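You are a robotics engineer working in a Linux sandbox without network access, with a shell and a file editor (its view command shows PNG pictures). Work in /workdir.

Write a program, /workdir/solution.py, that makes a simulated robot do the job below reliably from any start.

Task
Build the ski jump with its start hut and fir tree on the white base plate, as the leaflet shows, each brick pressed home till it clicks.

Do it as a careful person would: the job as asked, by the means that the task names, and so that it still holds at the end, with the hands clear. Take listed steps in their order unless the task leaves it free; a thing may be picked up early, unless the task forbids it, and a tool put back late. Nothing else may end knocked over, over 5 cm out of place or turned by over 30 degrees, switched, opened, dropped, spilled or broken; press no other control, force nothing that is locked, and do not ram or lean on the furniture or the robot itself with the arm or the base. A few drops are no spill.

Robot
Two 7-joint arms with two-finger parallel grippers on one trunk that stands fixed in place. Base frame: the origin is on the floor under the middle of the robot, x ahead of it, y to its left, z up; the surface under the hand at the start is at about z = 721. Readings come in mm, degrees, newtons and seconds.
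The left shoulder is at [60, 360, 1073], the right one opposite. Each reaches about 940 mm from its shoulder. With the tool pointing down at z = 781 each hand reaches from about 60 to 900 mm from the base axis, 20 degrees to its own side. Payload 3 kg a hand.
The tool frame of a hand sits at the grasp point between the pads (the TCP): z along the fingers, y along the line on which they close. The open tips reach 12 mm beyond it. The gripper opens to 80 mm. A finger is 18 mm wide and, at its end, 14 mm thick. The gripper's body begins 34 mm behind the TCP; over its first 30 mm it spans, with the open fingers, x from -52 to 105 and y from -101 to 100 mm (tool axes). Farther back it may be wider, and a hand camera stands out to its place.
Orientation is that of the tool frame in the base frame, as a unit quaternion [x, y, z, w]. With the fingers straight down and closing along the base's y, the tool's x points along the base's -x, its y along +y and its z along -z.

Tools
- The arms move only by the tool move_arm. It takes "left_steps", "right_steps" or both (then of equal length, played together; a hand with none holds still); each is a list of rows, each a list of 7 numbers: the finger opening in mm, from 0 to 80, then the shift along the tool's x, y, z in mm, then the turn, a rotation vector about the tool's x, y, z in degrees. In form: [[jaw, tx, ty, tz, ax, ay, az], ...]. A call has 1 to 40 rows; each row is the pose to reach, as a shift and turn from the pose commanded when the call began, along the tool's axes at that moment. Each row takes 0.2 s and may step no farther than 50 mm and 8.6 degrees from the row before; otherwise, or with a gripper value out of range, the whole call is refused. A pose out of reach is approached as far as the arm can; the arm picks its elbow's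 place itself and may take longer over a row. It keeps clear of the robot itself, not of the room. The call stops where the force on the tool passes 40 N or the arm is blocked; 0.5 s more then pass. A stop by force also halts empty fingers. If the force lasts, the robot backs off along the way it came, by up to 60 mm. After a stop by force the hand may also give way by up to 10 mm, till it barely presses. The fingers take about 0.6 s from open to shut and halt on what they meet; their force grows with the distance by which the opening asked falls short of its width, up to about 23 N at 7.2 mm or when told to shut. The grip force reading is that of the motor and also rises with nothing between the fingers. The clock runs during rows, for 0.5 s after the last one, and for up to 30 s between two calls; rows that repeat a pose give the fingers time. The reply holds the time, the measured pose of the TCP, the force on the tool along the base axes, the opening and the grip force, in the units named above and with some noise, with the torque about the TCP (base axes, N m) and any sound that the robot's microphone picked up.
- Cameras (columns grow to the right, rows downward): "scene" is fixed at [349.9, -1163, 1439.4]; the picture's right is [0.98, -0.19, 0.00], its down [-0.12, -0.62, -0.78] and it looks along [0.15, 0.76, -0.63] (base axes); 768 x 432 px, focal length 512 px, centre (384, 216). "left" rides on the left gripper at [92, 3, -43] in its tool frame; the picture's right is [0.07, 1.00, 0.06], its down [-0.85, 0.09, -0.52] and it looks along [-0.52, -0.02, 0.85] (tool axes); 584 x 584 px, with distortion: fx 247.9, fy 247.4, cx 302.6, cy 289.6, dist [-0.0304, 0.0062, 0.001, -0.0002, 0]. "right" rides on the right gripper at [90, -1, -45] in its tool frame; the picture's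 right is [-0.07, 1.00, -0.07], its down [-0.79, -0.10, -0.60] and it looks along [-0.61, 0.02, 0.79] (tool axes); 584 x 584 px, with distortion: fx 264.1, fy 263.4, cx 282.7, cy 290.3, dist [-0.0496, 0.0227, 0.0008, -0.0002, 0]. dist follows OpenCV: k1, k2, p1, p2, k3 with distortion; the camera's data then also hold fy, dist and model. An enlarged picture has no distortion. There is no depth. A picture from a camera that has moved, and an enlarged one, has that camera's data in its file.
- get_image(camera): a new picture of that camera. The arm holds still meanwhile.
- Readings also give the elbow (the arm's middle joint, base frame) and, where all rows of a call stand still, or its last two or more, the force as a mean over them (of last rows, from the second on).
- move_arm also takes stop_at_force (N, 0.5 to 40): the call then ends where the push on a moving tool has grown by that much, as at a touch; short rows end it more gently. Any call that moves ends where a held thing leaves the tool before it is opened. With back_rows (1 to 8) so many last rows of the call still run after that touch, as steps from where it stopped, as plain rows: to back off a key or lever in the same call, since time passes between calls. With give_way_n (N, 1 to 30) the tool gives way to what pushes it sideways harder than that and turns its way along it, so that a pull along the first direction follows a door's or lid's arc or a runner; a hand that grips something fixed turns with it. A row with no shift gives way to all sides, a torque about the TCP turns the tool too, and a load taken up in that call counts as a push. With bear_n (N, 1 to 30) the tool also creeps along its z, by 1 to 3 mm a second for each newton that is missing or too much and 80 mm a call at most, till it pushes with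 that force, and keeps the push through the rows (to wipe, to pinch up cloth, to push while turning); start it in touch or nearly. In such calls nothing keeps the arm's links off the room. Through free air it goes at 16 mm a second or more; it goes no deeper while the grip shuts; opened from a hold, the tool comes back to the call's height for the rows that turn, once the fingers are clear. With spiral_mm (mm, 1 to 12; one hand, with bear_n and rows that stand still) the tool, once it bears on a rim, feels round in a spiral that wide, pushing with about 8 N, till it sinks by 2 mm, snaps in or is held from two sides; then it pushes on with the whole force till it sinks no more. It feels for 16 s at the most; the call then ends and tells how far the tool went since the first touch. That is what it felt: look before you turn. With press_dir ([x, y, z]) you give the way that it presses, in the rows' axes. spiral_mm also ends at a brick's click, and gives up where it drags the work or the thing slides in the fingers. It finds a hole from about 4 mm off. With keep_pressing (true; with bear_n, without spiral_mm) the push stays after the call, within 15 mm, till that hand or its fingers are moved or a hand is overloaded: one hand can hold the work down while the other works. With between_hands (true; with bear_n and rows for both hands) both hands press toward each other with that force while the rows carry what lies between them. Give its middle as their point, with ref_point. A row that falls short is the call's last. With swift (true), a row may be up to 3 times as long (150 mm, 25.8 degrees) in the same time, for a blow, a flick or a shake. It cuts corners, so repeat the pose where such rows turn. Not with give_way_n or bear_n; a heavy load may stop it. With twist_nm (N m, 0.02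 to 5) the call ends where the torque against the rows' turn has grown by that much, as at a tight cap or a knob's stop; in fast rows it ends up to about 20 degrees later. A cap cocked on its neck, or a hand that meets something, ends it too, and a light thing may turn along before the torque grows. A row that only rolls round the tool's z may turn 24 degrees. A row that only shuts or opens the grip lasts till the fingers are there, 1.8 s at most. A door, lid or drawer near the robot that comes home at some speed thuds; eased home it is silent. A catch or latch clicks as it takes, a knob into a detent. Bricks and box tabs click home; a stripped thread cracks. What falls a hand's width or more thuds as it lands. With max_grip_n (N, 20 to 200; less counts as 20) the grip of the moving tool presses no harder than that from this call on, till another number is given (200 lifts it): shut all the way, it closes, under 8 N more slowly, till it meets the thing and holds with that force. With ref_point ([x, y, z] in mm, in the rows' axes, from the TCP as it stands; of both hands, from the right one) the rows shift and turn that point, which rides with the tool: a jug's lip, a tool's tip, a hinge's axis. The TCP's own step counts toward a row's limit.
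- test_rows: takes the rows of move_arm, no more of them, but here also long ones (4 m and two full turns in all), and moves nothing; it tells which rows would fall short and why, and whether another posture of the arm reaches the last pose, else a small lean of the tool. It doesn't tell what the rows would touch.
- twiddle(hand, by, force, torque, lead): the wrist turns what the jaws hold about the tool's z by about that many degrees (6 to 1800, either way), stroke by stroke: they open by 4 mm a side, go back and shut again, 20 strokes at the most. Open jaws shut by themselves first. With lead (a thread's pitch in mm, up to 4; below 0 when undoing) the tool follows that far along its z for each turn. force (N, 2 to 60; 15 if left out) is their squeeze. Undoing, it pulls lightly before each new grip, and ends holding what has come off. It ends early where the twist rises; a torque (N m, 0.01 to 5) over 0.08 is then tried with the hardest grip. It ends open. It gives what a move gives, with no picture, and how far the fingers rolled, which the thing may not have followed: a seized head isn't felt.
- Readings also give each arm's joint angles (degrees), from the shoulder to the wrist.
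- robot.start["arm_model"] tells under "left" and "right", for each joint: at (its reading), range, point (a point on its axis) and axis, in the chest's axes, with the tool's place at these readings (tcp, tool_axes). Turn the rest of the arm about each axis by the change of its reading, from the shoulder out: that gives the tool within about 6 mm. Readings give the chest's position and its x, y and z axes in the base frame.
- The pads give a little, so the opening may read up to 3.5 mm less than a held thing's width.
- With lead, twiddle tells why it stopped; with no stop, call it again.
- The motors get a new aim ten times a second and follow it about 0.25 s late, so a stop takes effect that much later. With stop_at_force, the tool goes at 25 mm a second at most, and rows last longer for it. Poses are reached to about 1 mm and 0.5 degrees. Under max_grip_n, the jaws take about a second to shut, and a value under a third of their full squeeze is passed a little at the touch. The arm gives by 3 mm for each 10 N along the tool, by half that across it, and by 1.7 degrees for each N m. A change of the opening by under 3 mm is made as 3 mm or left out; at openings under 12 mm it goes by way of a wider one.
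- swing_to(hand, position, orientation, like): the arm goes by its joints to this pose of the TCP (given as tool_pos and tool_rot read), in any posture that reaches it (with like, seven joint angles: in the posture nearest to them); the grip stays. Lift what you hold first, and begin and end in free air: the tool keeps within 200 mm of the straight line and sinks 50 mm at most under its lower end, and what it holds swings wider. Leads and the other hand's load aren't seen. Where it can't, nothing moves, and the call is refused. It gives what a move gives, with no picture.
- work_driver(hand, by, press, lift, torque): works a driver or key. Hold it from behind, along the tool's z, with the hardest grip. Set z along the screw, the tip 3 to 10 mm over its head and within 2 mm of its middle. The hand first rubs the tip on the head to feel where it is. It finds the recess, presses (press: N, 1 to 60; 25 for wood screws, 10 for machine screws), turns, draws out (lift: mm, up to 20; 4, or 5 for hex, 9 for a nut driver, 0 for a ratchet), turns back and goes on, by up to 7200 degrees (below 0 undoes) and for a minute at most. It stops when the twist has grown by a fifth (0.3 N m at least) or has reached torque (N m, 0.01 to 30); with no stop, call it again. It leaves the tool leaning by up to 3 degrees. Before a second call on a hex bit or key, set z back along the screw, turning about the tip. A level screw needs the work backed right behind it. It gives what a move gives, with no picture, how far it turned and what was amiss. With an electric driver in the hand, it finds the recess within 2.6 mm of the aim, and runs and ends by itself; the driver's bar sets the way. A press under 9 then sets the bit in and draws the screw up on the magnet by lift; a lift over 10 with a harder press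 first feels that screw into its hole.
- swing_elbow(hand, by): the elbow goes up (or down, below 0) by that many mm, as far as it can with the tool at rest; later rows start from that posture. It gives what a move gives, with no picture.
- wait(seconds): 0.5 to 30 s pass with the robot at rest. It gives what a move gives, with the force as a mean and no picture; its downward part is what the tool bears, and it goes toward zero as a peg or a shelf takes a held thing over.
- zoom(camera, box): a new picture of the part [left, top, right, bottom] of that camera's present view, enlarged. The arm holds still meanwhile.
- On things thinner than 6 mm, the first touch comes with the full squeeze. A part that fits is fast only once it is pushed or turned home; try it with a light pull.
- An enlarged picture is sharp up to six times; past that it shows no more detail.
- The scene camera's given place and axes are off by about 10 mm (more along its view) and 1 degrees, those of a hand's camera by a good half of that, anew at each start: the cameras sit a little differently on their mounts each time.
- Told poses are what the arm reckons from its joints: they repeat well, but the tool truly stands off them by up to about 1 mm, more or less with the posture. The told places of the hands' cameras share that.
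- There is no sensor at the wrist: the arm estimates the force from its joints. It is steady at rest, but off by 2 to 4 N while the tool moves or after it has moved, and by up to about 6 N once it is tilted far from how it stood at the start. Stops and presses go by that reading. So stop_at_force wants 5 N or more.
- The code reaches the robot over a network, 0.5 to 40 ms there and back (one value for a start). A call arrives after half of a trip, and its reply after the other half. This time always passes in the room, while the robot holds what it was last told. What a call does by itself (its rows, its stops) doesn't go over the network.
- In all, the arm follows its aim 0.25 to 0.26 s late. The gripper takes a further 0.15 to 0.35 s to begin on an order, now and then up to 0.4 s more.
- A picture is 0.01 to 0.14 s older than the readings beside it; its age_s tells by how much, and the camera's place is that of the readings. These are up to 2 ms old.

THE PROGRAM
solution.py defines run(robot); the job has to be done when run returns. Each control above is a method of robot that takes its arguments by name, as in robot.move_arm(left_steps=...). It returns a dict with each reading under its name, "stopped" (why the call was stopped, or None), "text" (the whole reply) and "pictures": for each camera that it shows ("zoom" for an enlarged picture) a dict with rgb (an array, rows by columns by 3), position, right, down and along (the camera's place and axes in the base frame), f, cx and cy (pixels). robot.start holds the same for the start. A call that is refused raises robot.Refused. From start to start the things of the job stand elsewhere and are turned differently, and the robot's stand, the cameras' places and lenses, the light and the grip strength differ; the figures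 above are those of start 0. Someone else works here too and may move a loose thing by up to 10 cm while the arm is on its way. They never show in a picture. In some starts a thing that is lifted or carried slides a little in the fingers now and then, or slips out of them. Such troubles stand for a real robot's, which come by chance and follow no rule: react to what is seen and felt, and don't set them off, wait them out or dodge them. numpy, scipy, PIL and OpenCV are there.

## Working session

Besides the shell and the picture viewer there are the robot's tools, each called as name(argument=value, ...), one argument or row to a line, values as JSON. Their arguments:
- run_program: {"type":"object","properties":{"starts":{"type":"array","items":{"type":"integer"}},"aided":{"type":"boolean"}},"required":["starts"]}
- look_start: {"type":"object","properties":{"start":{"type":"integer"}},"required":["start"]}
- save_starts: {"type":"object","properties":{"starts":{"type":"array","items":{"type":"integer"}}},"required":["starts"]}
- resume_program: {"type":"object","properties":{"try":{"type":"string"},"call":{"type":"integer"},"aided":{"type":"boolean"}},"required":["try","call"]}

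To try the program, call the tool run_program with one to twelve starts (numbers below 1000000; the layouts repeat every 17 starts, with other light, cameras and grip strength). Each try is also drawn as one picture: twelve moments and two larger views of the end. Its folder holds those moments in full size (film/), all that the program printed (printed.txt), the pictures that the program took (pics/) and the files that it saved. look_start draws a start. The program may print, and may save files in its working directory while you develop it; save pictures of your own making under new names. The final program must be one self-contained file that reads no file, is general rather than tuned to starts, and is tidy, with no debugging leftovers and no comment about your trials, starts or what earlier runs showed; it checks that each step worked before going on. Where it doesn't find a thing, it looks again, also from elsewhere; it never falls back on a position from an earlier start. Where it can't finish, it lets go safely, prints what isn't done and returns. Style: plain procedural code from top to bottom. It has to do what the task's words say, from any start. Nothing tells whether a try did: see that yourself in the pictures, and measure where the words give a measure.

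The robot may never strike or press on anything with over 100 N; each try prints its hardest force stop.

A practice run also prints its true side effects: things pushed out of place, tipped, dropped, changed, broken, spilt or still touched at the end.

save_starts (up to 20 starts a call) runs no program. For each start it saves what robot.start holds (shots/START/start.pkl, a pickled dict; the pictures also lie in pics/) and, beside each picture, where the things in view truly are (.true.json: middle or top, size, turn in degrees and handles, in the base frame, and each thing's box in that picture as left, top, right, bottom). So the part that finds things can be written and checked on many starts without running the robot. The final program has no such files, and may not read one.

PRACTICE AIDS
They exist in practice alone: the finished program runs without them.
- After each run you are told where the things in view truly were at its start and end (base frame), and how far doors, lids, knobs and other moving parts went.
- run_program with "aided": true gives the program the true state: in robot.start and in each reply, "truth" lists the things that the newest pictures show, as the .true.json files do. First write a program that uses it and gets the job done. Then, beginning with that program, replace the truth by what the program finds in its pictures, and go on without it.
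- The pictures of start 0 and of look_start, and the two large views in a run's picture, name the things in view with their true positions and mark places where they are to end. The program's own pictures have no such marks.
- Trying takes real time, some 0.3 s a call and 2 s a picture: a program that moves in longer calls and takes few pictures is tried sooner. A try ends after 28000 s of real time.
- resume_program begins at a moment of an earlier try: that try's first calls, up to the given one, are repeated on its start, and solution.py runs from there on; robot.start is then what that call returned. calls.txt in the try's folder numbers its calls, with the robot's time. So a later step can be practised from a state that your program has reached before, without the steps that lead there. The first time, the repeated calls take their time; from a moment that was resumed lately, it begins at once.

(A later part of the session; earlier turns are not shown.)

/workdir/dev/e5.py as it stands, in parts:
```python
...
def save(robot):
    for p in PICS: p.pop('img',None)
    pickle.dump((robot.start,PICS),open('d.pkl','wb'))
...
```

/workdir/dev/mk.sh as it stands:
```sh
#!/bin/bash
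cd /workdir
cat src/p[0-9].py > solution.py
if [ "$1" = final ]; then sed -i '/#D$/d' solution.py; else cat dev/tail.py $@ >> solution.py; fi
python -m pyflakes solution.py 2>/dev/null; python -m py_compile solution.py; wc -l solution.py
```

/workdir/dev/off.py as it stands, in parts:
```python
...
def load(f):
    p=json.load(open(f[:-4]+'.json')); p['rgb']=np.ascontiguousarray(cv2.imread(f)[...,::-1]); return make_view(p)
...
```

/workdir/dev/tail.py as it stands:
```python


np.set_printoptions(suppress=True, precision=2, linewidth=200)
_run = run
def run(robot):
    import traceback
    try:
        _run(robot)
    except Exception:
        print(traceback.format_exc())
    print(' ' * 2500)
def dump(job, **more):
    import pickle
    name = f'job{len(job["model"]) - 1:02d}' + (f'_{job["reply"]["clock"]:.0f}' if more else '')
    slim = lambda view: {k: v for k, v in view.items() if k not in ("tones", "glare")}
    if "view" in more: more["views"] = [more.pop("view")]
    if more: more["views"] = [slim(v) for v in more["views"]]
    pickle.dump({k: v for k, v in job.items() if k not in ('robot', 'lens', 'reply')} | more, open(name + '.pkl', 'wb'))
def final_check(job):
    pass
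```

View /tmp/end044.png

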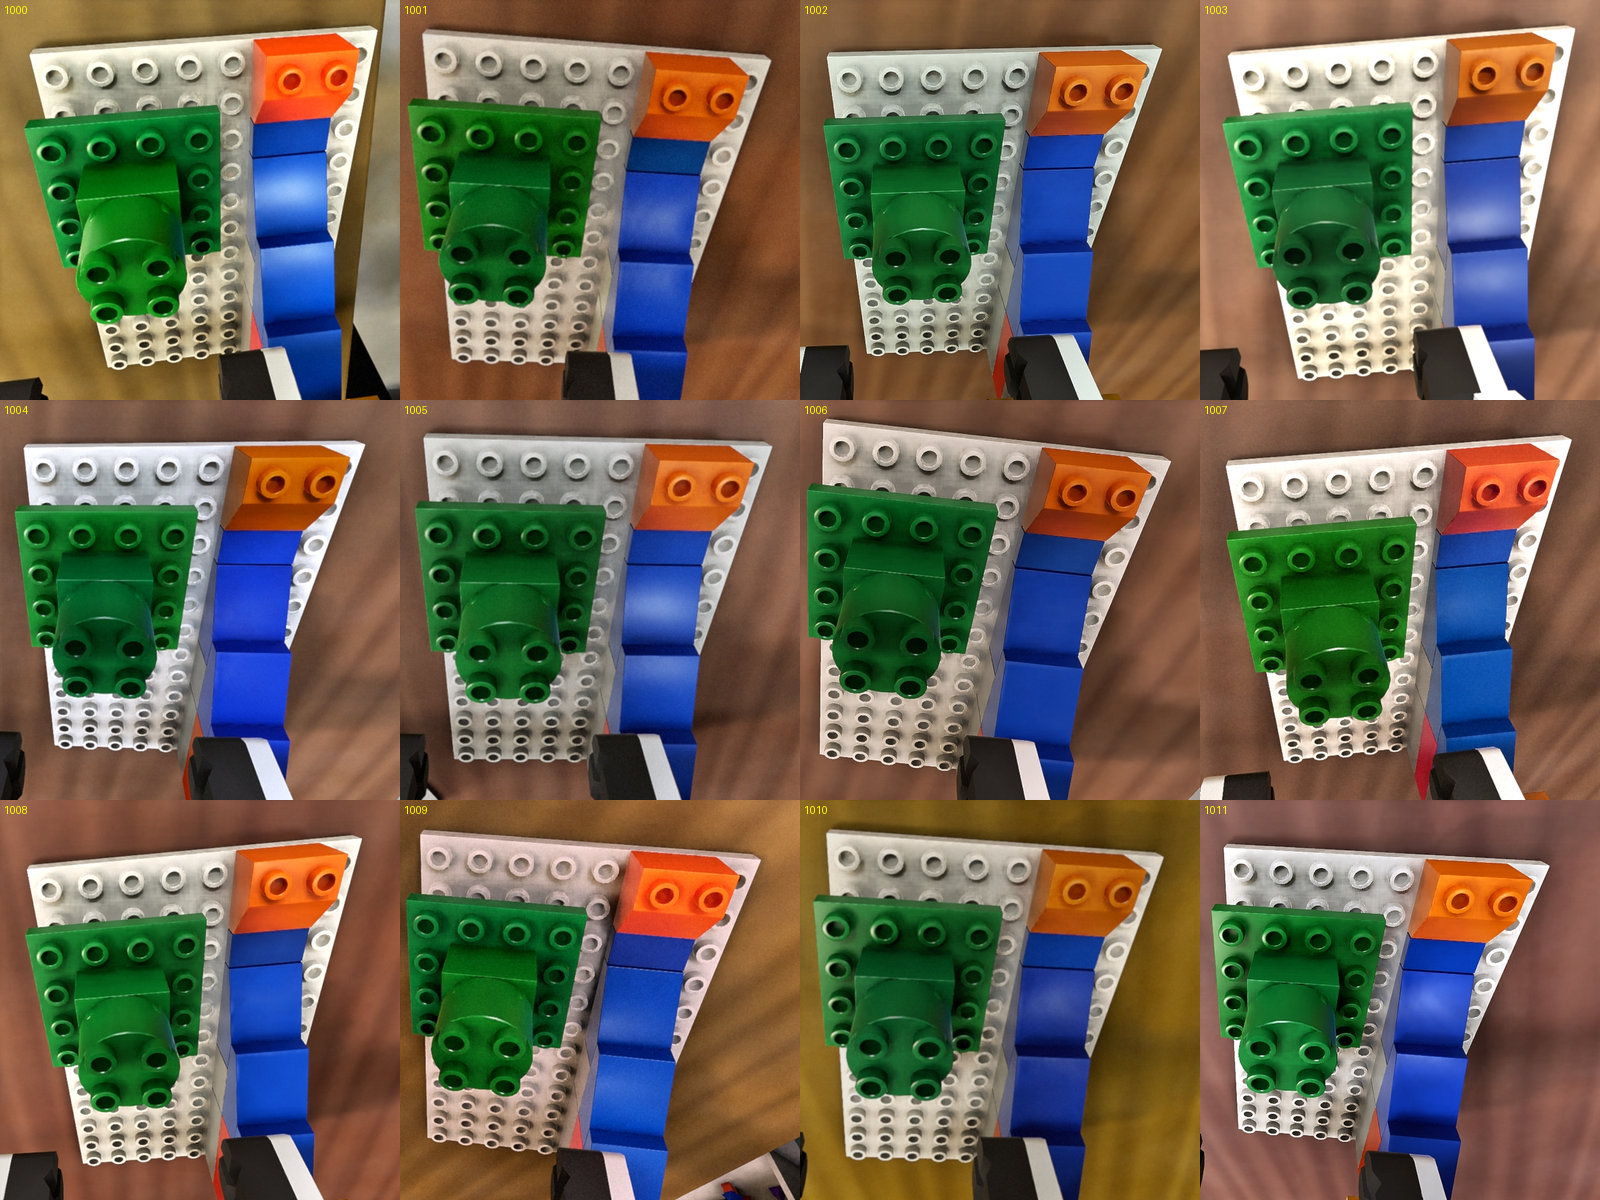

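```bash
cd /workdir && cat runs/044_start1000/pics/004_zoom.json | head -c 700; echo; cat runs/044_start1000/pics/000_right.json | head -c 700; echo; python - <<'EOF'
import glob, json, numpy as np, os
for d in sorted(glob.glob('runs/044_*')):
    c0=json.load(open(d+'/pics/000_right.json'))
    R0=np.c_[c0['right'],c0['down'],c0['along']]
    tool0=np.diag([-1,1,-1.])
    mount=tool0.T@R0
    calls=[l.split() for l in open(d+'/calls.txt') if 'zoom' in l]
    out=[]
    for f,c in zip(sorted(glob.glob(d+'/pics/*_zoom.json')),calls):
        j=json.load(open(f)); R=np.c_[j['right'],j['down'],j['along']]@mount.T
        tilt=np.degrees(np.arcsin(R[2,0]))
        if float(c[1])>45 and abs(tilt)>3.5: out.append(f"{os.path.basename(f)[:3]}@{float(c[1]):.0f}s:{tilt:.0f}")
    print(d[-4:],' '.join(out))
EOF
```

```text
{"position": [330.4, -398.5, 1119.7], "right": [-0.2106, 0.9725, 0.0995], "down": [0.8492, 0.1316, 0.5114], "along": [0.4842, 0.1922, -0.8536], "f": 214.7, "cx": 297.7, "cy": 298.5, "age_s": 0.024}
{"position": [299.8, -402.4, 1079.6], "right": [0.0456, 0.9939, 0.1012], "down": [0.8547, -0.0912, 0.511], "along": [0.517, 0.0631, -0.8536], "f": 246.7, "cx": 289.5, "cy": 294.8, "fy": 246.2, "dist": [0.0127, -0.0123, 0.0002, 0.0025, 0], "model": "radial", "age_s": 0.04}
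1000 064@81s:35 071@92s:35 072@92s:35 091@116s:10 100@126s:-5 103@130s:-5 105@135s:-5 279@327s:-16 289@335s:-16 491@589s:-20 497@598s:-20 498@598s:-20
1001 246@275s:-16 257@284s:-16 314@346s:15 322@356s:15 323@356s:15 396@440s:25 403@450s:25 404@450s:25
1002 231@282s:-16 243@292s:-16 441@532s:-12 447@542s:-12 448@542s:-12
1003 103@128s:10 274@336s:-16 284@344s:-16 289@349s:25 296@360s:24 297@360s:24
1004 281@335s:-16 291@344s:-16 316@372s:35 324@384s:35 325@385s:35 335@398s:10 521@631s:15 527@641s:15 528@641s:15 606@737s:-27 612@748s:-27 613@748s:-27
1005 081@101s:-27 088@112s:-27 089@112s:-27 219@230s:10 227@240s:-5 230@244s:-5 232@249s:-5 456@513s:-16 465@522s:-16
1006 165@200s:-27 172@212s:-27 173@212s:-27 255@307s:-16 266@316s:-16 457@552s:25 463@562s:25 464@563s:25
1007 064@81s:15 072@92s:15 073@92s:15 174@210s:-5 284@337s:-16 295@347s:-16 494@586s:15 501@596s:15 502@596s:15
1008 066@81s:-12 074@94s:-12 075@94s:-12 265@308s:-16 275@317s:-16 510@589s:-12 516@600s:-12 517@600s:-12
1009 069@93s:25 079@106s:25 080@106s:25 099@131s:10 108@140s:-5 111@145s:-5 113@149s:-5 249@313s:-5 287@351s:-16 299@360s:-16 324@390s:-20 331@400s:-20 332@400s:-20 462@555s:10 508@615s:15 515@623s:15 516@623s:15
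1010 171@200s:-27 178@211s:-27 179@211s:-27 252@298s:-16 262@307s:-16 291@340s:-20 298@352s:-20 299@352s:-20 451@539s:-27 460@549s:-27 461@549s:-27 538@645s:35 545@658s:35 546@658s:35
1011 089@87s:-27 098@98s:-27 099@98s:-27 109@111s:35 117@123s:35 118@123s:35 131@140s:10 345@367s:-16 356@376s:-16 388@408s:-27 395@420s:-27 398@423s:-27 405@434s:-27 406@434s:-27 517@572s:35 524@585s:35 525@585s:35
```

```bash
cd /workdir && cat > dev/sheet2.py <<'EOF'
import sys,glob,os
from PIL import Image, ImageDraw
rows=[a.split(':') for a in sys.argv[2:]]
W=200; N=9
M=Image.new('RGB',(N*W,len(rows)*W))
for r,(run,first) in enumerate(rows):
    f=[x for x in sorted(glob.glob(f'/workdir/runs/{run}/pics/*_zoom.png')) if int(os.path.basename(x).split('_')[0])]
    k=next(i for i,x in enumerate(f) if int(os.path.basename(x).split('_')[0])>=int(first))
    for c,x in enumerate(f[k-4:k+5]):
        im=Image.open(x).convert('RGB').resize((W,W),Image.LANCZOS)
        ImageDraw.Draw(im).text((3,3),run[-4:]+' '+os.path.basename(x)[:3],fill='yellow')
        M.paste(im,(c*W,r*W))
M.save(sys.argv[1])
EOF
python dev/sheet2.py /tmp/s1.png 044_start1000:91 044_start1003:103 044_start1004:335 044_start1005:219 044_start1009:99 044_start1009:462 044_start1011:131
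```

```text
(no output)
```

View /tmp/s1.png

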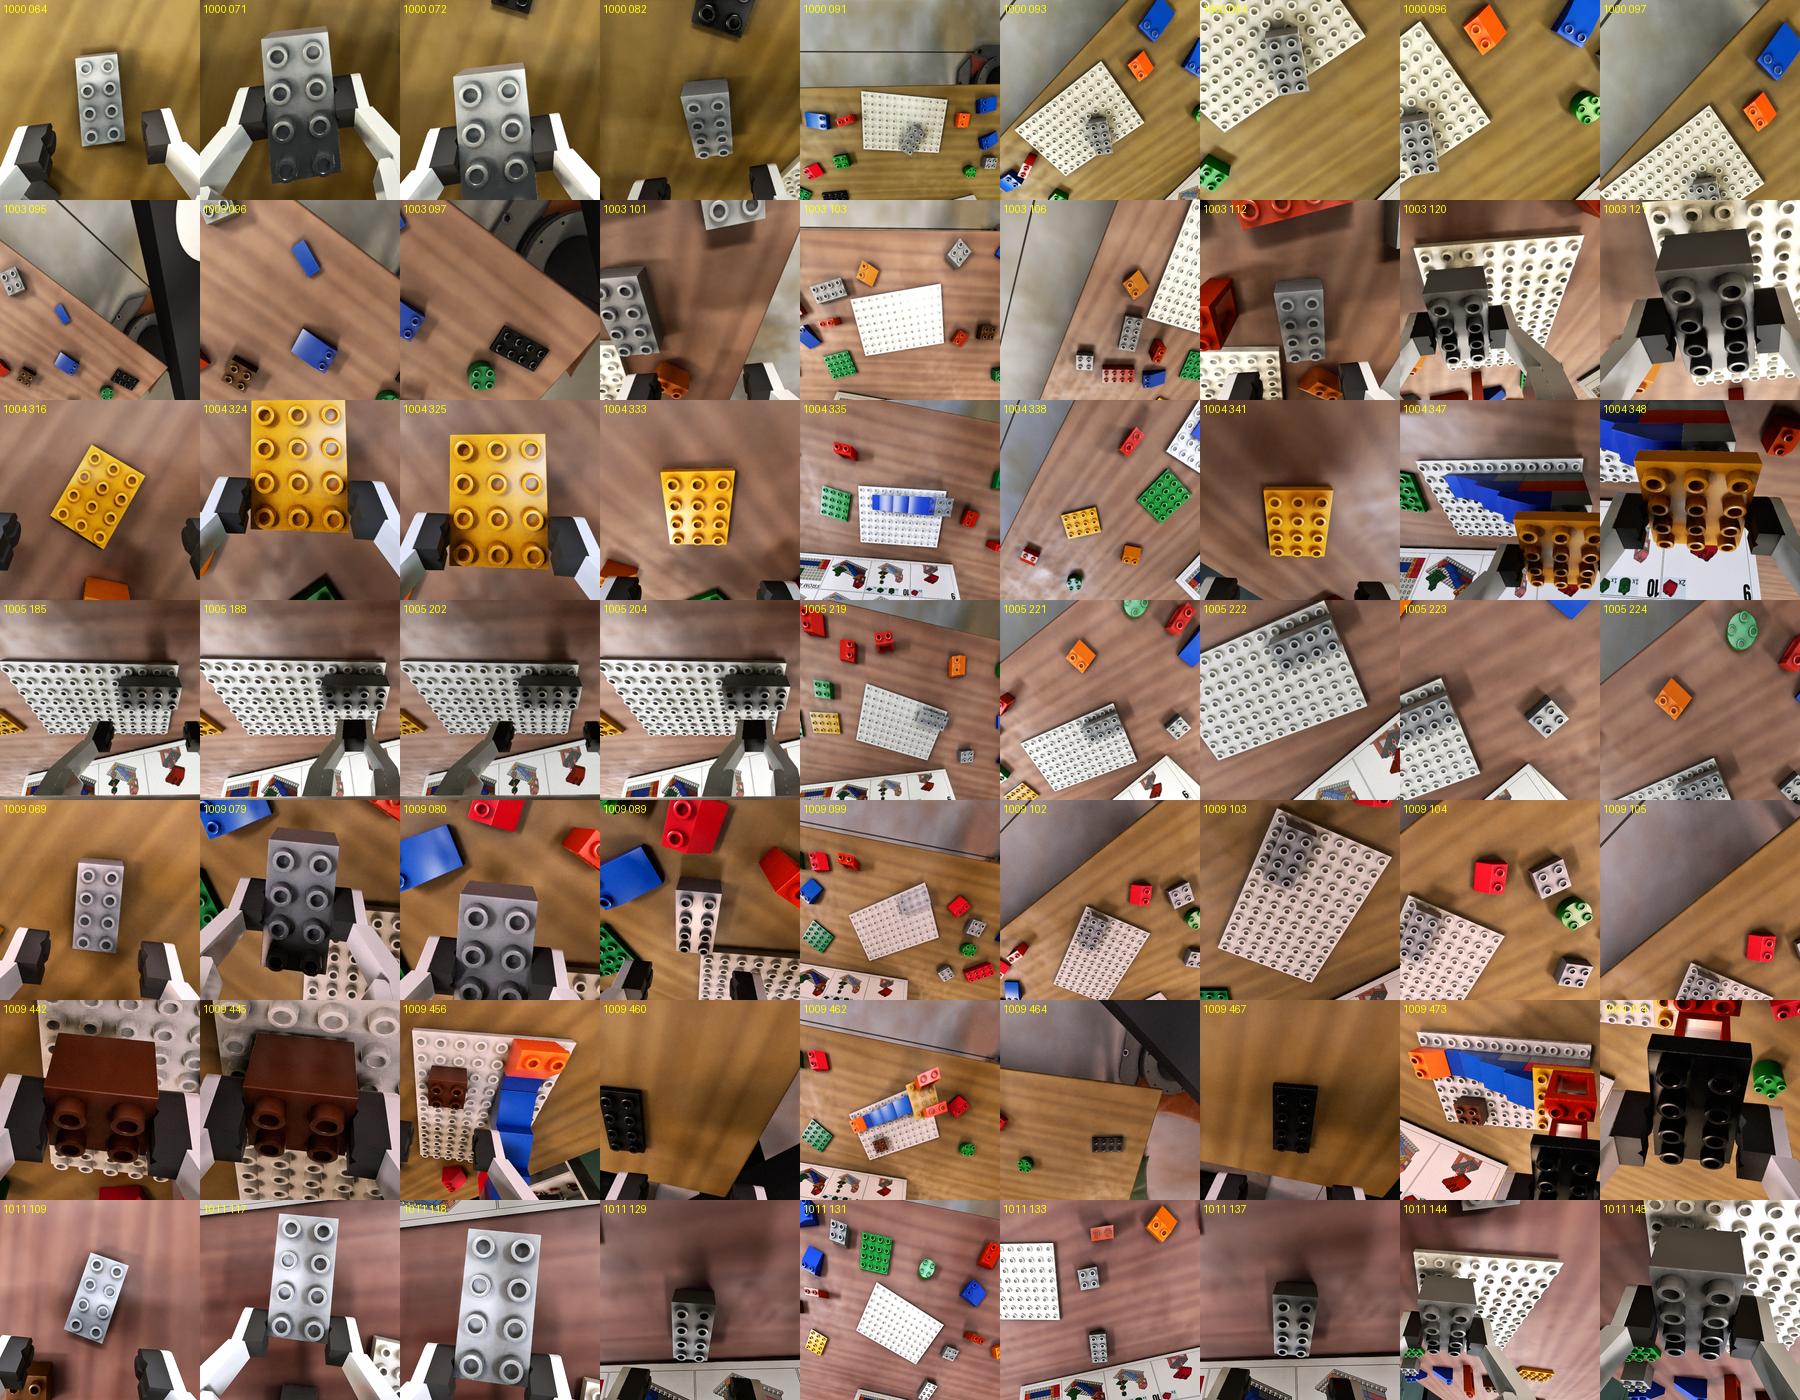

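```bash
cd /workdir && dev/mk.sh
```

```text
1657 solution.py
```

run_program(
  starts=[1000,1004,1005,1011],
  aided=false,
)

```text
start 1000: the program ran to its end; ended at 644 s after 609 calls; force stops 0; side effects: none; picture: runs/045_start1000/film.png
truly, at the start (base frame, mm): white base plate middle [599.0, -369.0, 728.0], turned 121.0 degrees; grey two-by-four brick middle [839.0, -716.0, 735.0], turned 153.0 degrees; grey two-by-two brick middle [492.0, -161.0, 735.0], turned 125.0 degrees; blue two-by-three sloped brick middle [449.0, -207.0, 735.0], turned 147.0 degrees; red two-by-four brick middle [454.0, -15.0, 735.0], turned -54.0 degrees; blue two-by-three sloped brick middle [393.0, -276.0, 735.0], turned 135.0 degrees; grey two-by-two brick middle [797.0, -626.0, 735.0], turned 108.0 degrees; blue two-by-three sloped brick middle [646.0, -575.0, 735.0], turned -62.0 degrees; blue one-by-two building tile middle [364.0, -158.0, 726.0], turned -108.0 degrees; orange two-by-two sloped brick middle [453.0, -301.0, 735.0], turned 122.0 degrees; yellow three-by-four building plate middle [296.0, -136.0, 728.0], turned -43.0 degrees; red one-by-two window frame middle [605.0, -521.0, 744.0], turned -36.0 degrees; red one-by-two window frame middle [433.0, -74.0, 744.0], turned 107.0 degrees; black two-by-four building plate middle [812.0, -459.0, 728.0], turned -52.0 degrees; brown two-by-two brick middle [676.0, -633.0, 735.0], turned -62.0 degrees; red two-by-two sloped brick middle [764.0, -534.0, 735.0], turned 145.0 degrees
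truly, at the end (base frame, mm): white base plate middle [597.0, -368.0, 728.0], turned 121.0 degrees; grey two-by-four brick middle [537.0, -330.0, 741.0], turned 121.0 degrees; grey two-by-two brick middle [561.0, -371.0, 741.0], turned -59.0 degrees; blue two-by-three sloped brick middle [565.0, -378.0, 760.0], turned -59.0 degrees; red two-by-four brick middle [537.0, -330.0, 760.0], turned -59.0 degrees; blue two-by-three sloped brick middle [549.0, -351.0, 780.0], turned -59.0 degrees; grey two-by-two brick middle [528.0, -316.0, 779.0], turned -59.0 degrees; blue two-by-three sloped brick middle [582.0, -405.0, 741.0], turned -59.0 degrees; blue one-by-two building tile middle [599.0, -433.0, 733.0], turned -149.0 degrees; orange two-by-two sloped brick middle [457.0, -253.0, 735.0], turned -180.0 degrees; yellow three-by-four building plate middle [533.0, -323.0, 792.0], turned -149.0 degrees; red one-by-two window frame middle [605.0, -521.0, 744.0], turned -36.0 degrees; red one-by-two window frame middle [433.0, -74.0, 744.0], turned 107.0 degrees; black two-by-four building plate middle [812.0, -459.0, 728.0], turned -52.0 degrees; brown two-by-two brick middle [676.0, -633.0, 735.0], turned -62.0 degrees; red two-by-two sloped brick middle [764.0, -534.0, 735.0], turned 145.0 degrees

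start 1004: the program ran to its end; ended at 713 s after 520 calls; force stops 0; side effects: none; picture: runs/045_start1004/film.png
truly, at the start (base frame, mm): white base plate middle [625.0, -280.0, 730.0], turned 139.0 degrees; grey two-by-four brick middle [364.0, -89.0, 737.0], turned 115.0 degrees; grey two-by-two brick middle [453.0, -278.0, 737.0], turned 144.0 degrees; blue two-by-three sloped brick middle [797.0, -569.0, 737.0], turned -114.0 degrees; red two-by-four brick middle [389.0, -33.0, 737.0], turned -46.0 degrees; blue two-by-three sloped brick middle [673.0, -496.0, 737.0], turned 131.0 degrees; grey two-by-two brick middle [537.0, -36.0, 737.0], turned 152.0 degrees; blue two-by-three sloped brick middle [709.0, -574.0, 737.0], turned -37.0 degrees; blue one-by-two building tile middle [475.0, -133.0, 728.0], turned -49.0 degrees; orange two-by-two sloped brick middle [847.0, -453.0, 737.0], turned 156.0 degrees; yellow three-by-four building plate middle [927.0, -470.0, 730.0], turned -45.0 degrees; red one-by-two window frame middle [657.0, -434.0, 746.0], turned -49.0 degrees; red one-by-two window frame middle [506.0, -85.0, 746.0], turned 138.0 degrees; black two-by-four building plate middle [304.0, -110.0, 730.0], turned -66.0 degrees; brown two-by-two brick middle [456.0, -22.0, 737.0], turned -26.0 degrees; red two-by-two sloped brick middle [525.0, -174.0, 737.0], turned 127.0 degrees
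truly, at the end (base frame, mm): white base plate middle [625.0, -280.0, 730.0], turned 139.0 degrees; grey two-by-four brick middle [555.0, -262.0, 743.0], turned -41.0 degrees; grey two-by-two brick middle [592.0, -294.0, 743.0], turned 49.0 degrees; blue two-by-three sloped brick middle [622.0, -320.0, 743.0], turned -41.0 degrees; red two-by-four brick middle [555.0, -262.0, 762.0], turned 139.0 degrees; blue two-by-three sloped brick middle [598.0, -299.0, 762.0], turned -41.0 degrees; grey two-by-two brick middle [543.0, -252.0, 782.0], turned 139.0 degrees; blue two-by-three sloped brick middle [574.0, -278.0, 782.0], turned -41.0 degrees; blue one-by-two building tile middle [646.0, -341.0, 735.0], turned 49.0 degrees; orange two-by-two sloped brick middle [664.0, -357.0, 743.0], turned 139.0 degrees; yellow three-by-four building plate middle [550.0, -257.0, 794.0], turned 49.0 degrees; red one-by-two window frame middle [559.0, -234.0, 817.0], turned -41.0 degrees; red one-by-two window frame middle [528.0, -270.0, 817.0], turned 139.0 degrees; black two-by-four building plate middle [544.0, -252.0, 839.0], turned -131.0 degrees; brown two-by-two brick middle [682.0, -288.0, 743.0], turned -41.0 degrees; red two-by-two sloped brick middle [554.0, -240.0, 852.0], turned 49.0 degrees

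start 1005: the program ran to its end; ended at 948 s after 761 calls; force stops 1, the hardest at 41 N; side effects: none; picture: runs/045_start1005/film.png
truly, at the start (base frame, mm): white base plate middle [615.0, -395.0, 726.0], turned 116.0 degrees; grey two-by-four brick middle [824.0, -725.0, 732.0], turned 92.0 degrees; grey two-by-two brick middle [555.0, -217.0, 732.0], turned 140.0 degrees; blue two-by-three sloped brick middle [429.0, -214.0, 732.0], turned -31.0 degrees; red two-by-four brick middle [325.0, -101.0, 732.0], turned -64.0 degrees; blue two-by-three sloped brick middle [485.0, -113.0, 732.0], turned 107.0 degrees; grey two-by-two brick middle [699.0, -666.0, 732.0], turned 119.0 degrees; blue two-by-three sloped brick middle [635.0, -710.0, 732.0], turned 126.0 degrees; blue one-by-two building tile middle [441.0, -131.0, 724.0], turned -40.0 degrees; orange two-by-two sloped brick middle [448.0, -389.0, 732.0], turned 141.0 degrees; yellow three-by-four building plate middle [732.0, -530.0, 726.0], turned -50.0 degrees; red one-by-two window frame middle [524.0, -519.0, 742.0], turned -40.0 degrees; red one-by-two window frame middle [397.0, -252.0, 742.0], turned 150.0 degrees; black two-by-four building plate middle [419.0, -43.0, 726.0], turned -55.0 degrees; brown two-by-two brick middle [492.0, -8.0, 732.0], turned -19.0 degrees; red two-by-two sloped brick middle [589.0, -634.0, 732.0], turned 127.0 degrees
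truly, at the end (base frame, mm): white base plate middle [609.0, -402.0, 726.0], turned 115.0 degrees; grey two-by-four brick middle [553.0, -358.0, 739.0], turned 115.0 degrees; grey two-by-two brick middle [546.0, -343.0, 777.0], turned -65.0 degrees; blue two-by-three sloped brick middle [563.0, -379.0, 777.0], turned -65.0 degrees; red two-by-four brick middle [553.0, -358.0, 758.0], turned 115.0 degrees; blue two-by-three sloped brick middle [577.0, -408.0, 758.0], turned -65.0 degrees; grey two-by-two brick middle [573.0, -401.0, 739.0], turned -155.0 degrees; blue two-by-three sloped brick middle [591.0, -437.0, 739.0], turned -65.0 degrees; blue one-by-two building tile middle [604.0, -466.0, 730.0], turned 25.0 degrees; orange two-by-two sloped brick middle [614.0, -488.0, 739.0], turned 115.0 degrees; yellow three-by-four building plate middle [550.0, -350.0, 790.0], turned -155.0 degrees; red one-by-two window frame middle [568.0, -333.0, 812.0], turned -65.0 degrees; red one-by-two window frame middle [525.0, -353.0, 813.0], turned 115.0 degrees; black two-by-four building plate middle [546.0, -343.0, 835.0], turned -155.0 degrees; brown two-by-two brick middle [659.0, -432.0, 739.0], turned 25.0 degrees; red two-by-two sloped brick middle [561.0, -336.0, 848.0], turned 25.0 degrees

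start 1011: the program ran to its end; ended at 775 s after 630 calls; force stops 0; side effects: none; picture: runs/045_start1011/film.png
truly, at the start (base frame, mm): white base plate middle [709.0, -298.0, 733.0], turned 113.0 degrees; grey two-by-four brick middle [908.0, -593.0, 740.0], turned 116.0 degrees; grey two-by-two brick middle [694.0, -520.0, 740.0], turned 125.0 degrees; blue two-by-three sloped brick middle [527.0, -256.0, 740.0], turned 112.0 degrees; red two-by-four brick middle [478.0, -22.0, 740.0], turned -51.0 degrees; blue two-by-three sloped brick middle [776.0, -529.0, 740.0], turned -154.0 degrees; grey two-by-two brick middle [636.0, -162.0, 740.0], turned 123.0 degrees; blue two-by-three sloped brick middle [730.0, -591.0, 740.0], turned -34.0 degrees; blue one-by-two building tile middle [481.0, -125.0, 731.0], turned -45.0 degrees; orange two-by-two sloped brick middle [527.0, -93.0, 740.0], turned 166.0 degrees; yellow three-by-four building plate middle [926.0, -405.0, 733.0], turned -159.0 degrees; red one-by-two window frame middle [815.0, -477.0, 749.0], turned -46.0 degrees; red one-by-two window frame middle [571.0, -169.0, 749.0], turned 119.0 degrees; black two-by-four building plate middle [398.0, -57.0, 733.0], turned -58.0 degrees; brown two-by-two brick middle [891.0, -501.0, 740.0], turned -45.0 degrees; red two-by-two sloped brick middle [474.0, -300.0, 740.0], turned 126.0 degrees
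truly, at the end (base frame, mm): white base plate middle [708.0, -298.0, 733.0], turned 113.0 degrees; grey two-by-four brick middle [653.0, -252.0, 746.0], turned -67.0 degrees; grey two-by-two brick middle [647.0, -237.0, 785.0], turned -67.0 degrees; blue two-by-three sloped brick middle [663.0, -274.0, 785.0], turned -67.0 degrees; red two-by-four brick middle [653.0, -252.0, 765.0], turned 113.0 degrees; blue two-by-three sloped brick middle [688.0, -333.0, 746.0], turned -67.0 degrees; grey two-by-two brick middle [672.0, -296.0, 746.0], turned 113.0 degrees; blue two-by-three sloped brick middle [675.0, -303.0, 765.0], turned -67.0 degrees; blue one-by-two building tile middle [700.0, -362.0, 738.0], turned 23.0 degrees; orange two-by-two sloped brick middle [710.0, -384.0, 746.0], turned 113.0 degrees; yellow three-by-four building plate middle [650.0, -244.0, 797.0], turned -157.0 degrees; red one-by-two window frame middle [669.0, -227.0, 820.0], turned -67.0 degrees; red one-by-two window frame middle [625.0, -246.0, 820.0], turned 113.0 degrees; black two-by-four building plate middle [647.0, -237.0, 842.0], turned -157.0 degrees; brown two-by-two brick middle [756.0, -329.0, 746.0], turned -67.0 degrees; red two-by-two sloped brick middle [662.0, -230.0, 855.0], turned 23.0 degrees
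```

```bash
cd /workdir && dev/ev 045; dev/lg 045_start1000 9 | cut -c1-200 | head -90
```

```text
== 045_start1000
-1  missing [] 19 67.4
0 2x4 brick 67 put 1.0|dabs 3
6 tile 269 dabs 7
8 3x4 plate 353 dabs 3
9 2x2 slope 392 put 1.0|put 1.0|put 1.0|put 1.0|put 1.0|put 1.0|put 1.0|put 1.0|put 1.0|put 1.0|put 1.0|put 1.0|put 1.0|Not built in: orange 2x2 slope, red window, red window, brow|CHECK clicks 9
== 045_start1004
-1  missing [] 19 73.4
8 3x4 plate 309 put 1.0|srch|new 3x4 plate [771 -543 90] 0.87 41 0.74 []|dabs 3
18 round brick 659 put 1.0|The ski jump, the start hut and the fir tree are built.|CHECK clicks 19
== 045_start1005
-1  missing [] 19 77.0
0 2x4 brick 77 put 1.0|gone 2x4 brick [508.23 -429.13]|new 2x4 brick [514 -426 91] 0.86 90 0.02 []|srch|fallen 558 -351 740 u1 0.82 133|put 1.0|gone 2x4 brick [492 -277.6]|new 2x4 brick [485 -285 89] 0.77 90 0.02 []|gone 2x4 brick [484.69 -284.74]|new 2x4 brick [479 -317 72] 0.88 -150 0.07 []|dabs 20|seated 7
12 2x2 brick 737 new 2x2 slope [492 -7 161] 0.79 22 0.76 ['2x2 brick']|srch|new 2x2 brick [491 -7 71] 0.75 25 0.47 ['2x2 slope']|dabs 3
18 round brick 917 The ski jump, the start hut and the fir tree are built.|CHECK clicks 19
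== 045_start1011
-1  missing [] 19 81.5
0 2x4 brick 81 put 1.0|put 1.0|dabs 3
8 3x4 plate 403 drag 3x4 plate [917.78 -405.16 753.47] [-38.38 -32.05] -42 [|STOP 414.6 touch r18|put 1.0
18 round brick 747 The ski jump, the start hut and the fir tree are built.|CHECK clicks 19
STEP ('orange', '2x2 slope', 11, 2, 0, 180) 392.1
 take 2x2 slope [ 451.24 -302.31 723. 0. 0. 122.68] twist -111 cost 0.19 jaw 45 up [-0.34 0. -0.94]
 seen [ 0.94 -1.33 0.02 0. 0. -0.4 ] 0.79 67 -22
 down [ 0.12 -0.34 -0.24 -0.2 0.1 -0.13] [ 0.4 -1.5 -2. ]
 shut 31.1 40.0 [ 0. -1.1 -1.6]
 put down [ 459.57 -253.18 723. 0. 0. 180. ] up 1.0 [-0.34 0. -0.94]
 in hand [ 0.08 -0.07 -0.01 -0.87 -0.72 0.91] 0.84 1
 unload [ 0.3 -1.9 -1.6]
 take 2x2 slope [ 459.57 -253.18 723. 0. 0. 180. ] twist 120 cost 1.62 jaw 46 up [ 0. 0. -1.]
 seen [ 0.21 0.98 0.19 0. 0. -0.39] 0.88 68 11
 down [-0.76 0.14 0.09 0.23 -0.12 -0.28] [-0.9 -1. -1.5]
 shut 30.7 39.9 [-0.9 -0.9 -1.5]
 put down [ 457.13 -253.18 723. -0. -0. -180. ] up 1.0 [ 0. 0. -1.]
 in hand [-0.13 -0.31 -0.51 0.11 1.44 -0.53] 0.9 1
 unload [ 1.1 -0.2 -0.5]
 take 2x2 slope [ 457.13 -253.18 723. -0. -0. -180. ] twist 120 cost 2.62 jaw 46 up [ 0. 0. -1.]
 seen [-0.09 0.67 0.19 0. 0. -0.55] 0.87 67 11
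 down [ 0.19 0.94 0.59 -0.34 0.35 0.26] [-0.8 -1. -1.8]
 shut 30.7 39.6 [-0.9 -1.1 -1.8]
 put down [ 456.19 -253.18 723. -0. -0. -180. ] up 1.0 [ 0. 0. -1.]
 in hand [-0.34 -0.38 -0.43 -0.37 1.01 -0.15] 0.89 1
 unload [-0.9 -1. -1.8]
 take 2x2 slope [ 456.19 -253.18 723. -0. -0. -180. ] twist 120 cost 3.62 jaw 46 up [ 0. 0. -1.]
 seen [-0.22 0.63 0.17 0. 0. -0.16] 0.88 67 12
 down [-0.11 0.28 0.37 -0.34 -0.23 0.19] [ 0. -1.4 -1.8]
 shut 30.7 40.0 [ 0. -1.4 -1.7]
 put down [ 456.48 -253.18 723. -0. -0. -180. ] up 1.0 [ 0. 0. -1.]
 in hand [ 0.04 -0.38 -0.37 -0.3 1.59 -0.54] 0.9 1
 unload [-0.2 -0.3 -1.1]
 take 2x2 slope [ 456.48 -253.18 723. -0. -0. -180. ] twist 120 cost 4.62 jaw 46 up [ 0. 0. -1.]
 seen [ 0.2 0.84 0.19 0. 0. -0.21] 0.88 68 12
 down [-0.28 -0.03 -0.11 -0.23 -0.23 -0.44] [-0.6 -1.5 -1. ]
 shut 30.7 40.3 [-0.4 -1.5 -0.9]
 put down [ 456.65 -253.18 723. -0. -0. -180. ] up 1.0 [ 0. 0. -1.]
 in hand [-0.41 -0.34 -0.41 -0.38 1.45 -0.44] 0.9 1
 unload [-0.8 -0.5 -1.3]
 take 2x2 slope [ 456.65 -253.18 723. -0. -0. -180. ] twist 120 cost 5.62 jaw 46 up [ 0. 0. -1.]
 seen [-0.15 -0.57 0.16 0. 0. 0.25] 0.87 67 11
 down [ 0.5 -0.21 0.16 0.34 -0.11 -0.09] [-1.4 -1.3 -1. ]
 shut 30.7 39.7 [-1.4 -1.3 -0.9]
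 put down [ 455.87 -253.18 723. -0. -0. -180. ] up 1.0 [ 0. 0. -1.]
 in hand [-0.14 -0.25 -0.47 0.2 1.38 -0.36] 0.9 1
 unload [-0.6 -1.2 -1. ]
 take 2x2 slope [ 455.87 -253.18 723. -0. -0. -180. ] twist 120 cost 6.62 jaw 46 up [ 0. 0. -1.]
 seen [-0.06 0.02 0.16 0. 0. -0.26] 0.89 68 11
 down [ 0.07 -0.41 0.45 0. 0. -0.03] [-0.8 -0.6 -0.4]
 shut 30.7 40.3 [-0.9 -0.7 -0.4]
 put down [ 456.31 -253.18 723. -0. -0. -180. ] up 1.0 [ 0. 0. -1.]
 in hand [ 0.06 -0.3 -0.51 -0.05 1.28 -0.43] 0.9 1
 unload [-0.2 -1.8 0.7]
 take 2x2 slope [ 456.31 -253.18 723. -0. -0. -180. ] twist 120 cost 7.62 jaw 46 up [ 0. 0. -1.]
 seen [-0.07 0.4 0.14 0. 0. -0.28] 0.89 69 14
 down [ 0.33 0.11 0.64 0.11 0.11 -0.17] [-0.9 0. -1.1]
 down [ 0.23 0.11 0.64 0.11 0.11 -0.17] [-0.9 0. -1.1] again
 shut 30.7 40.1 [-1. -0.1 -1.1]
 put down [ 456.15 -253.18 723. -0. -0. -180. ] up 1.0 [ 0. 0. -1.]
 in hand [-0.27 -0.29 -0.48 0.02 1.21 -0.46] 0.9 1
 unload [-0.6 -0.7 -1.8]
 take 2x2 slope [ 456.15 -253.18 723. -0. -0. -180. ] twist 120 cost 8.62 jaw 46 up [ 0. 0. -1.]
 seen [ 0.3 -0.74 0.16 0. 0. -0.37] 0.87 67 10
 down [-0.35 -0.14 0.16 -0. -0.11 -0.26] [-0.8 -1.3 -0.8]
 shut 30.7 40.1 [-0.8 -1.2 -0.7]
 put down [ 456.72 -253.18 723. -0. -0. -180. ] up 1.0 [ 0. 0. -1.]
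 in hand [-0.18 -0.28 -0.36 0.06 1.32 -0.43] 0.9 1
 unload [-1.5 -1. -2. ]
 take 2x2 slope [ 456.72 -253.18 723. -0. -0. -180. ] twist 120 cost 9.62 jaw 46 up [ 0. 0. -1.]
 seen [-0.31 0.68 0.17 0. 0. -0.52] 0.87 67 11
 down [ 0.47 0.43 0.37 -0.34 -0.11 0.17] [-1.2 -1.9 -1.2]
 shut 30.7 40.0 [-1.3 -1.9 -1.2]
 put down [ 455.9 -253.18 723. -0. -0. -180. ] up 1.0 [ 0. 0. -1.]
 in hand [-0.28 -0.36 -0.54 -0.27 1.44 -0.44] 0.9 1
 unload [-0.4 -1.8 -1.2]
 take 2x2 slope [ 455.9 -253.18 723. -0. -0. -180. ] twist 120 cost 10.62 jaw 46 up [ 0. 0. -1.]
 seen [ 0.35 0.12 0.14 0. 0. -0.59] 0.88 68 12
 down [-0.35 0.5 0.43 -0.23 -0.11 0.21] [-1. -1.2 -0.4]
 shut 30.7 40.5 [-1. -1.2 -0.5]
 put down [ 456.72 -253.18 723. -0. -0. -180. ] up 1.0 [ 0. 0. -1.]
 in hand [ 0.17 -0.35 -0.3 -0.26 1.45 -0.3 ] 0.9 1
 unload [-0.6 -0.8 -1.5]
 take 2x2 slope [ 456.72 -253.18 723. -0. -0. -180. ] twist 120 cost 11.62 jaw 46 up [ 0. 0. -1.]
 seen [ 0.67 0.2 0.18 0. 0. -0.23] 0.85 64 11
 down [-0.35 0.01 -0.52 -0.12 -0.34 0.12] [-0.5 -1.1 0. ]
 shut 30.7 39.7 [-0.5 -1.1 0.1]
 put down [ 456.73 -253.18 723. -0. -0. -180. ] up 1.0 [ 0. 0. -1.]
 in hand [-0.36 -0.36 -0.47 -0.2 1.56 -0.39] 0.9 1
 unload [-0.9 -0.6 -0.7]
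 take 2x2 slope [ 456.73 -253.18 723. -0. -0. -180. ] twist 120 cost 12.62 jaw 46 up [ 0. 0. -1.]
 seen [-0.06 -0.67 0.13 0. 0. -0.37] 0.88 68 13
 down [-0.29 -0.51 0.63 -0.11 0. -0.15] [-1.3 -0.9 -0.5]
 down [-0.29 -0.51 0.53 -0.11 0. -0.15] [-1.3 -0.9 -0.4] again
```

```bash
cd /workdir && dev/lg 045_start1000 9 | cut -c1-200 | tail -n +91 | head -60; grep -n 'take", ' src/p5.py; grep -n '#D' src/p5.py src/p6.py | cut -c1-220
```

```text
 shut 30.7 40.1 [-1.3 -1. -0.4]
 put down [ 456.66 -253.18 723. -0. -0. -180. ] up 1.0 [ 0. 0. -1.]
 in hand [-0.13 -0.34 -0.48 -0.16 1.31 -0.55] 0.9 1
 unload [-1. -0.9 -1.2]
Not built in: orange 2x2 slope, red window, red window, brown 2x2 brick, black 2x4 plate, red 2x2 slope, red 2x2 slope, 
CHECK clicks 9
165:    print("  take", piece["kind"], vec(before), "twist", round(twist_of(T)), "cost", round(grasp["cost"], 2), "jaw", round(grasp["jaw"]), "up", T[2, :3])  #D
src/p5.py:128:    print("   unload", job["force"])  #D
src/p5.py:143:        print("   hidden", shown)  #D
src/p5.py:147:    print("   seen", vec(inv(before) @ at), round(score, 2), round(weight), round(doubt))  #D
src/p5.py:165:    print("  take", piece["kind"], vec(before), "twist", round(twist_of(T)), "cost", round(grasp["cost"], 2), "jaw", round(grasp["jaw"]), "up", T[2, :3])  #D
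src/p5.py:175:    print("   down", vec(inv(T) @ job["tool"]), job["force"])  #D
src/p5.py:179:        print("   down", vec(inv(T) @ job["tool"]), job["force"], "again")  #D
src/p5.py:181:    print("   shut", job["reply"]["right_opening"], job["reply"]["right_grasp_force"], job["force"])  #D
src/p5.py:207:        print("   free", vec(inv(last) @ T), round(score, 2))  #D
src/p5.py:209:    print("   in hand", vec(inv(last) @ T), round(score, 2), len(fits))  #D
src/p5.py:259:            print("   no put down", bool(best))  #D
src/p5.py:262:        print("  put down", vec(at), "up", (T @ held["T"])[2, 2].round(2), T[2, :3])  #D
src/p5.py:298:    print("  drag", piece["kind"], T[:3, 3], stages[-1][:2, 3], round(twist_of(T)), T[2, :3], round(strain_of(T), 2))  #D
src/p6.py:20:        print("    dab", miss_of(job, T), job["force"], "aim", aim[:2, 3] - T[:2, 3])  #D
src/p6.py:43:        print("    press", round(job["aim"][2, 3] - T[2, 3], 1), miss_of(job, T), job["force"] - rest)  #D
src/p6.py:69:        print("   slack", round(slack, 1), "side", round(wrap(side_of(inv(plate) @ T))), "twist", round(twist_of(T)), job["reply"]["right_joint angles"])  #D
src/p6.py:75:        print("    steer", miss_of(job, T), job["force"])  #D
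src/p6.py:142:    print("CHECK felt", over)  #D
src/p6.py:160:            print("   PRESS", step[:2], G[:3, 3], overhangs, job["goal"] - job["clicks"], job["reply"]["clock"])  #D
src/p6.py:178:    print("   seated", vec(inv(plate @ seat) @ T), round(score, 2))  #D
src/p6.py:196:            if click_due(job): print("CHECK click due")  #D
src/p6.py:235:    print("missing", missing(job, KINDS), len(job["loose"]), job["reply"]["clock"])  #D
src/p6.py:241:        print("STEP", step, job["reply"]["clock"]); dump(job)  #D
src/p6.py:247:            print("CHECK final round", job["clicks"])  #D
src/p6.py:249:    final_check(job)  #D
src/p6.py:276:    print("CHECK clicks", job["clicks"])  #D
```

```bash
cd /workdir && awk '$2>388 && $2<440' runs/045_start1000/calls.txt | tr '\n' ';'; ls runs/045_start1000/film; cat dev/tail.py
```

```text
308 388.5 s move_arm;309 389.2 s move_arm;310 390.5 s move_arm;311 392.1 s move_arm;312 392.1 s zoom;313 392.6 s test_rows;314 392.6 s test_rows;315 392.7 s test_rows;316 392.8 s test_rows;317 392.9 s test_rows;318 393.0 s test_rows;319 394.2 s test_rows;320 394.3 s test_rows;321 394.4 s test_rows;322 394.5 s test_rows;323 394.6 s test_rows;324 394.7 s test_rows;325 394.8 s test_rows;326 394.9 s test_rows;327 395.0 s test_rows;328 395.1 s test_rows;329 395.2 s test_rows;330 395.3 s test_rows;331 395.4 s test_rows;332 395.5 s test_rows;333 395.6 s test_rows;334 395.6 s test_rows;335 397.4 s move_arm;336 397.4 s zoom;337 401.2 s move_arm;338 403.0 s move_arm;339 404.1 s move_arm;340 404.5 s test_rows;341 407.2 s move_arm;342 407.2 s zoom;343 407.3 s zoom;344 410.9 s move_arm;345 411.6 s move_arm;346 412.8 s move_arm;347 413.9 s move_arm;348 414.1 s test_rows;349 414.9 s move_arm;350 421.0 s move_arm;351 421.0 s zoom;352 424.4 s move_arm;353 425.8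 s move_arm;354 427.0 s move_arm;355 428.1 s move_arm;356 428.9 s move_arm;357 428.9 s test_rows;358 430.3 s move_arm;359 430.3 s zoom;360 430.3 s zoom;361 433.9 s move_arm;362 434.6 s move_arm;363 435.7 s move_arm;364 436.8 s move_arm;365 437.0 s test_rows;366 437.0 s test_rows;367 437.7 s move_arm;368 439.1 s move_arm;369 439.1 s zoom;00_0s.png
01_27s.png
02_54s.png
03_98s.png
04_124s.png
05_159s.png
06_197s.png
07_249s.png
08_308s.png
09_426s.png
10_526s.png
11_644s.png


np.set_printoptions(suppress=True, precision=2, linewidth=200)
_run = run
def run(robot):
    import traceback
    try:
        _run(robot)
    except Exception:
        print(traceback.format_exc())
    print(' ' * 2500)
def dump(job, **more):
    import pickle
    name = f'job{len(job["model"]) - 1:02d}' + (f'_{job["reply"]["clock"]:.0f}' if more else '')
    slim = lambda view: {k: v for k, v in view.items() if k not in ("tones", "glare")}
    if "view" in more: more["views"] = [more.pop("view")]
    if more: more["views"] = [slim(v) for v in more["views"]]
    pickle.dump({k: v for k, v in job.items() if k not in ('robot', 'lens', 'reply')} | more, open(name + '.pkl', 'wb'))
def final_check(job):
    pass
```

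```bash
cd /workdir && ls dev; grep -l "pickle.load" dev/*.py; cat dev/res*.py 2>/dev/null | head -60; grep -n '#D' src/p3.py
```

```text
E0.pkl
base0.py
cal.pkl
ck
cn
dabs.py
drag.py
e1.py
e2.py
e3.py
e4.py
e5.py
e6.py
e7.py
ed.py
ev
expo.py
g1.py
g2.py
g3.py
g4.py
h1.py
h2.py
h3.py
h4.py
lg
lint.py
mk.sh
mont.py
off.py
round.py
sheet2.py
stress.py
t1.py
t2.py
t3.py
t4.py
t5.py
t6.py
t7.py
t8.py
tail.py
vis0.py
wr.py
x_a.py
x_drag.py
x_head.py
x_res.py
dev/g1.py
dev/g2.py
dev/g3.py
dev/g4.py
dev/off.py
dev/t2.py
dev/t3.py
dev/t4.py
dev/wr.py
dev/x_res.py
103:    if heard: print("   heard", heard, "in zoom" * ("zoom" in reply.get("pictures", {})))  #D
115:        print("   LOST", reply["clock"], job["trail"][-1], slipped, reply["right_opening"])  #D
127:            print("   STOP", job["reply"]["clock"], job["reply"]["stopped"], job["tool"][:3, 3], job["force"])  #D
167:    print("     at", job["tool"][:3, 3].round(), "off", miss_of(job, goal).round(1), "tw", round(twist_of(goal)), np.round(job["reply"]["right_joint angles"]))  #D
183:        print("   swing refused")  #D
187:    print("   swung", reply["right_joint angles"])  #D
211:    view["truth"] = reply.get("truth")  #D
```

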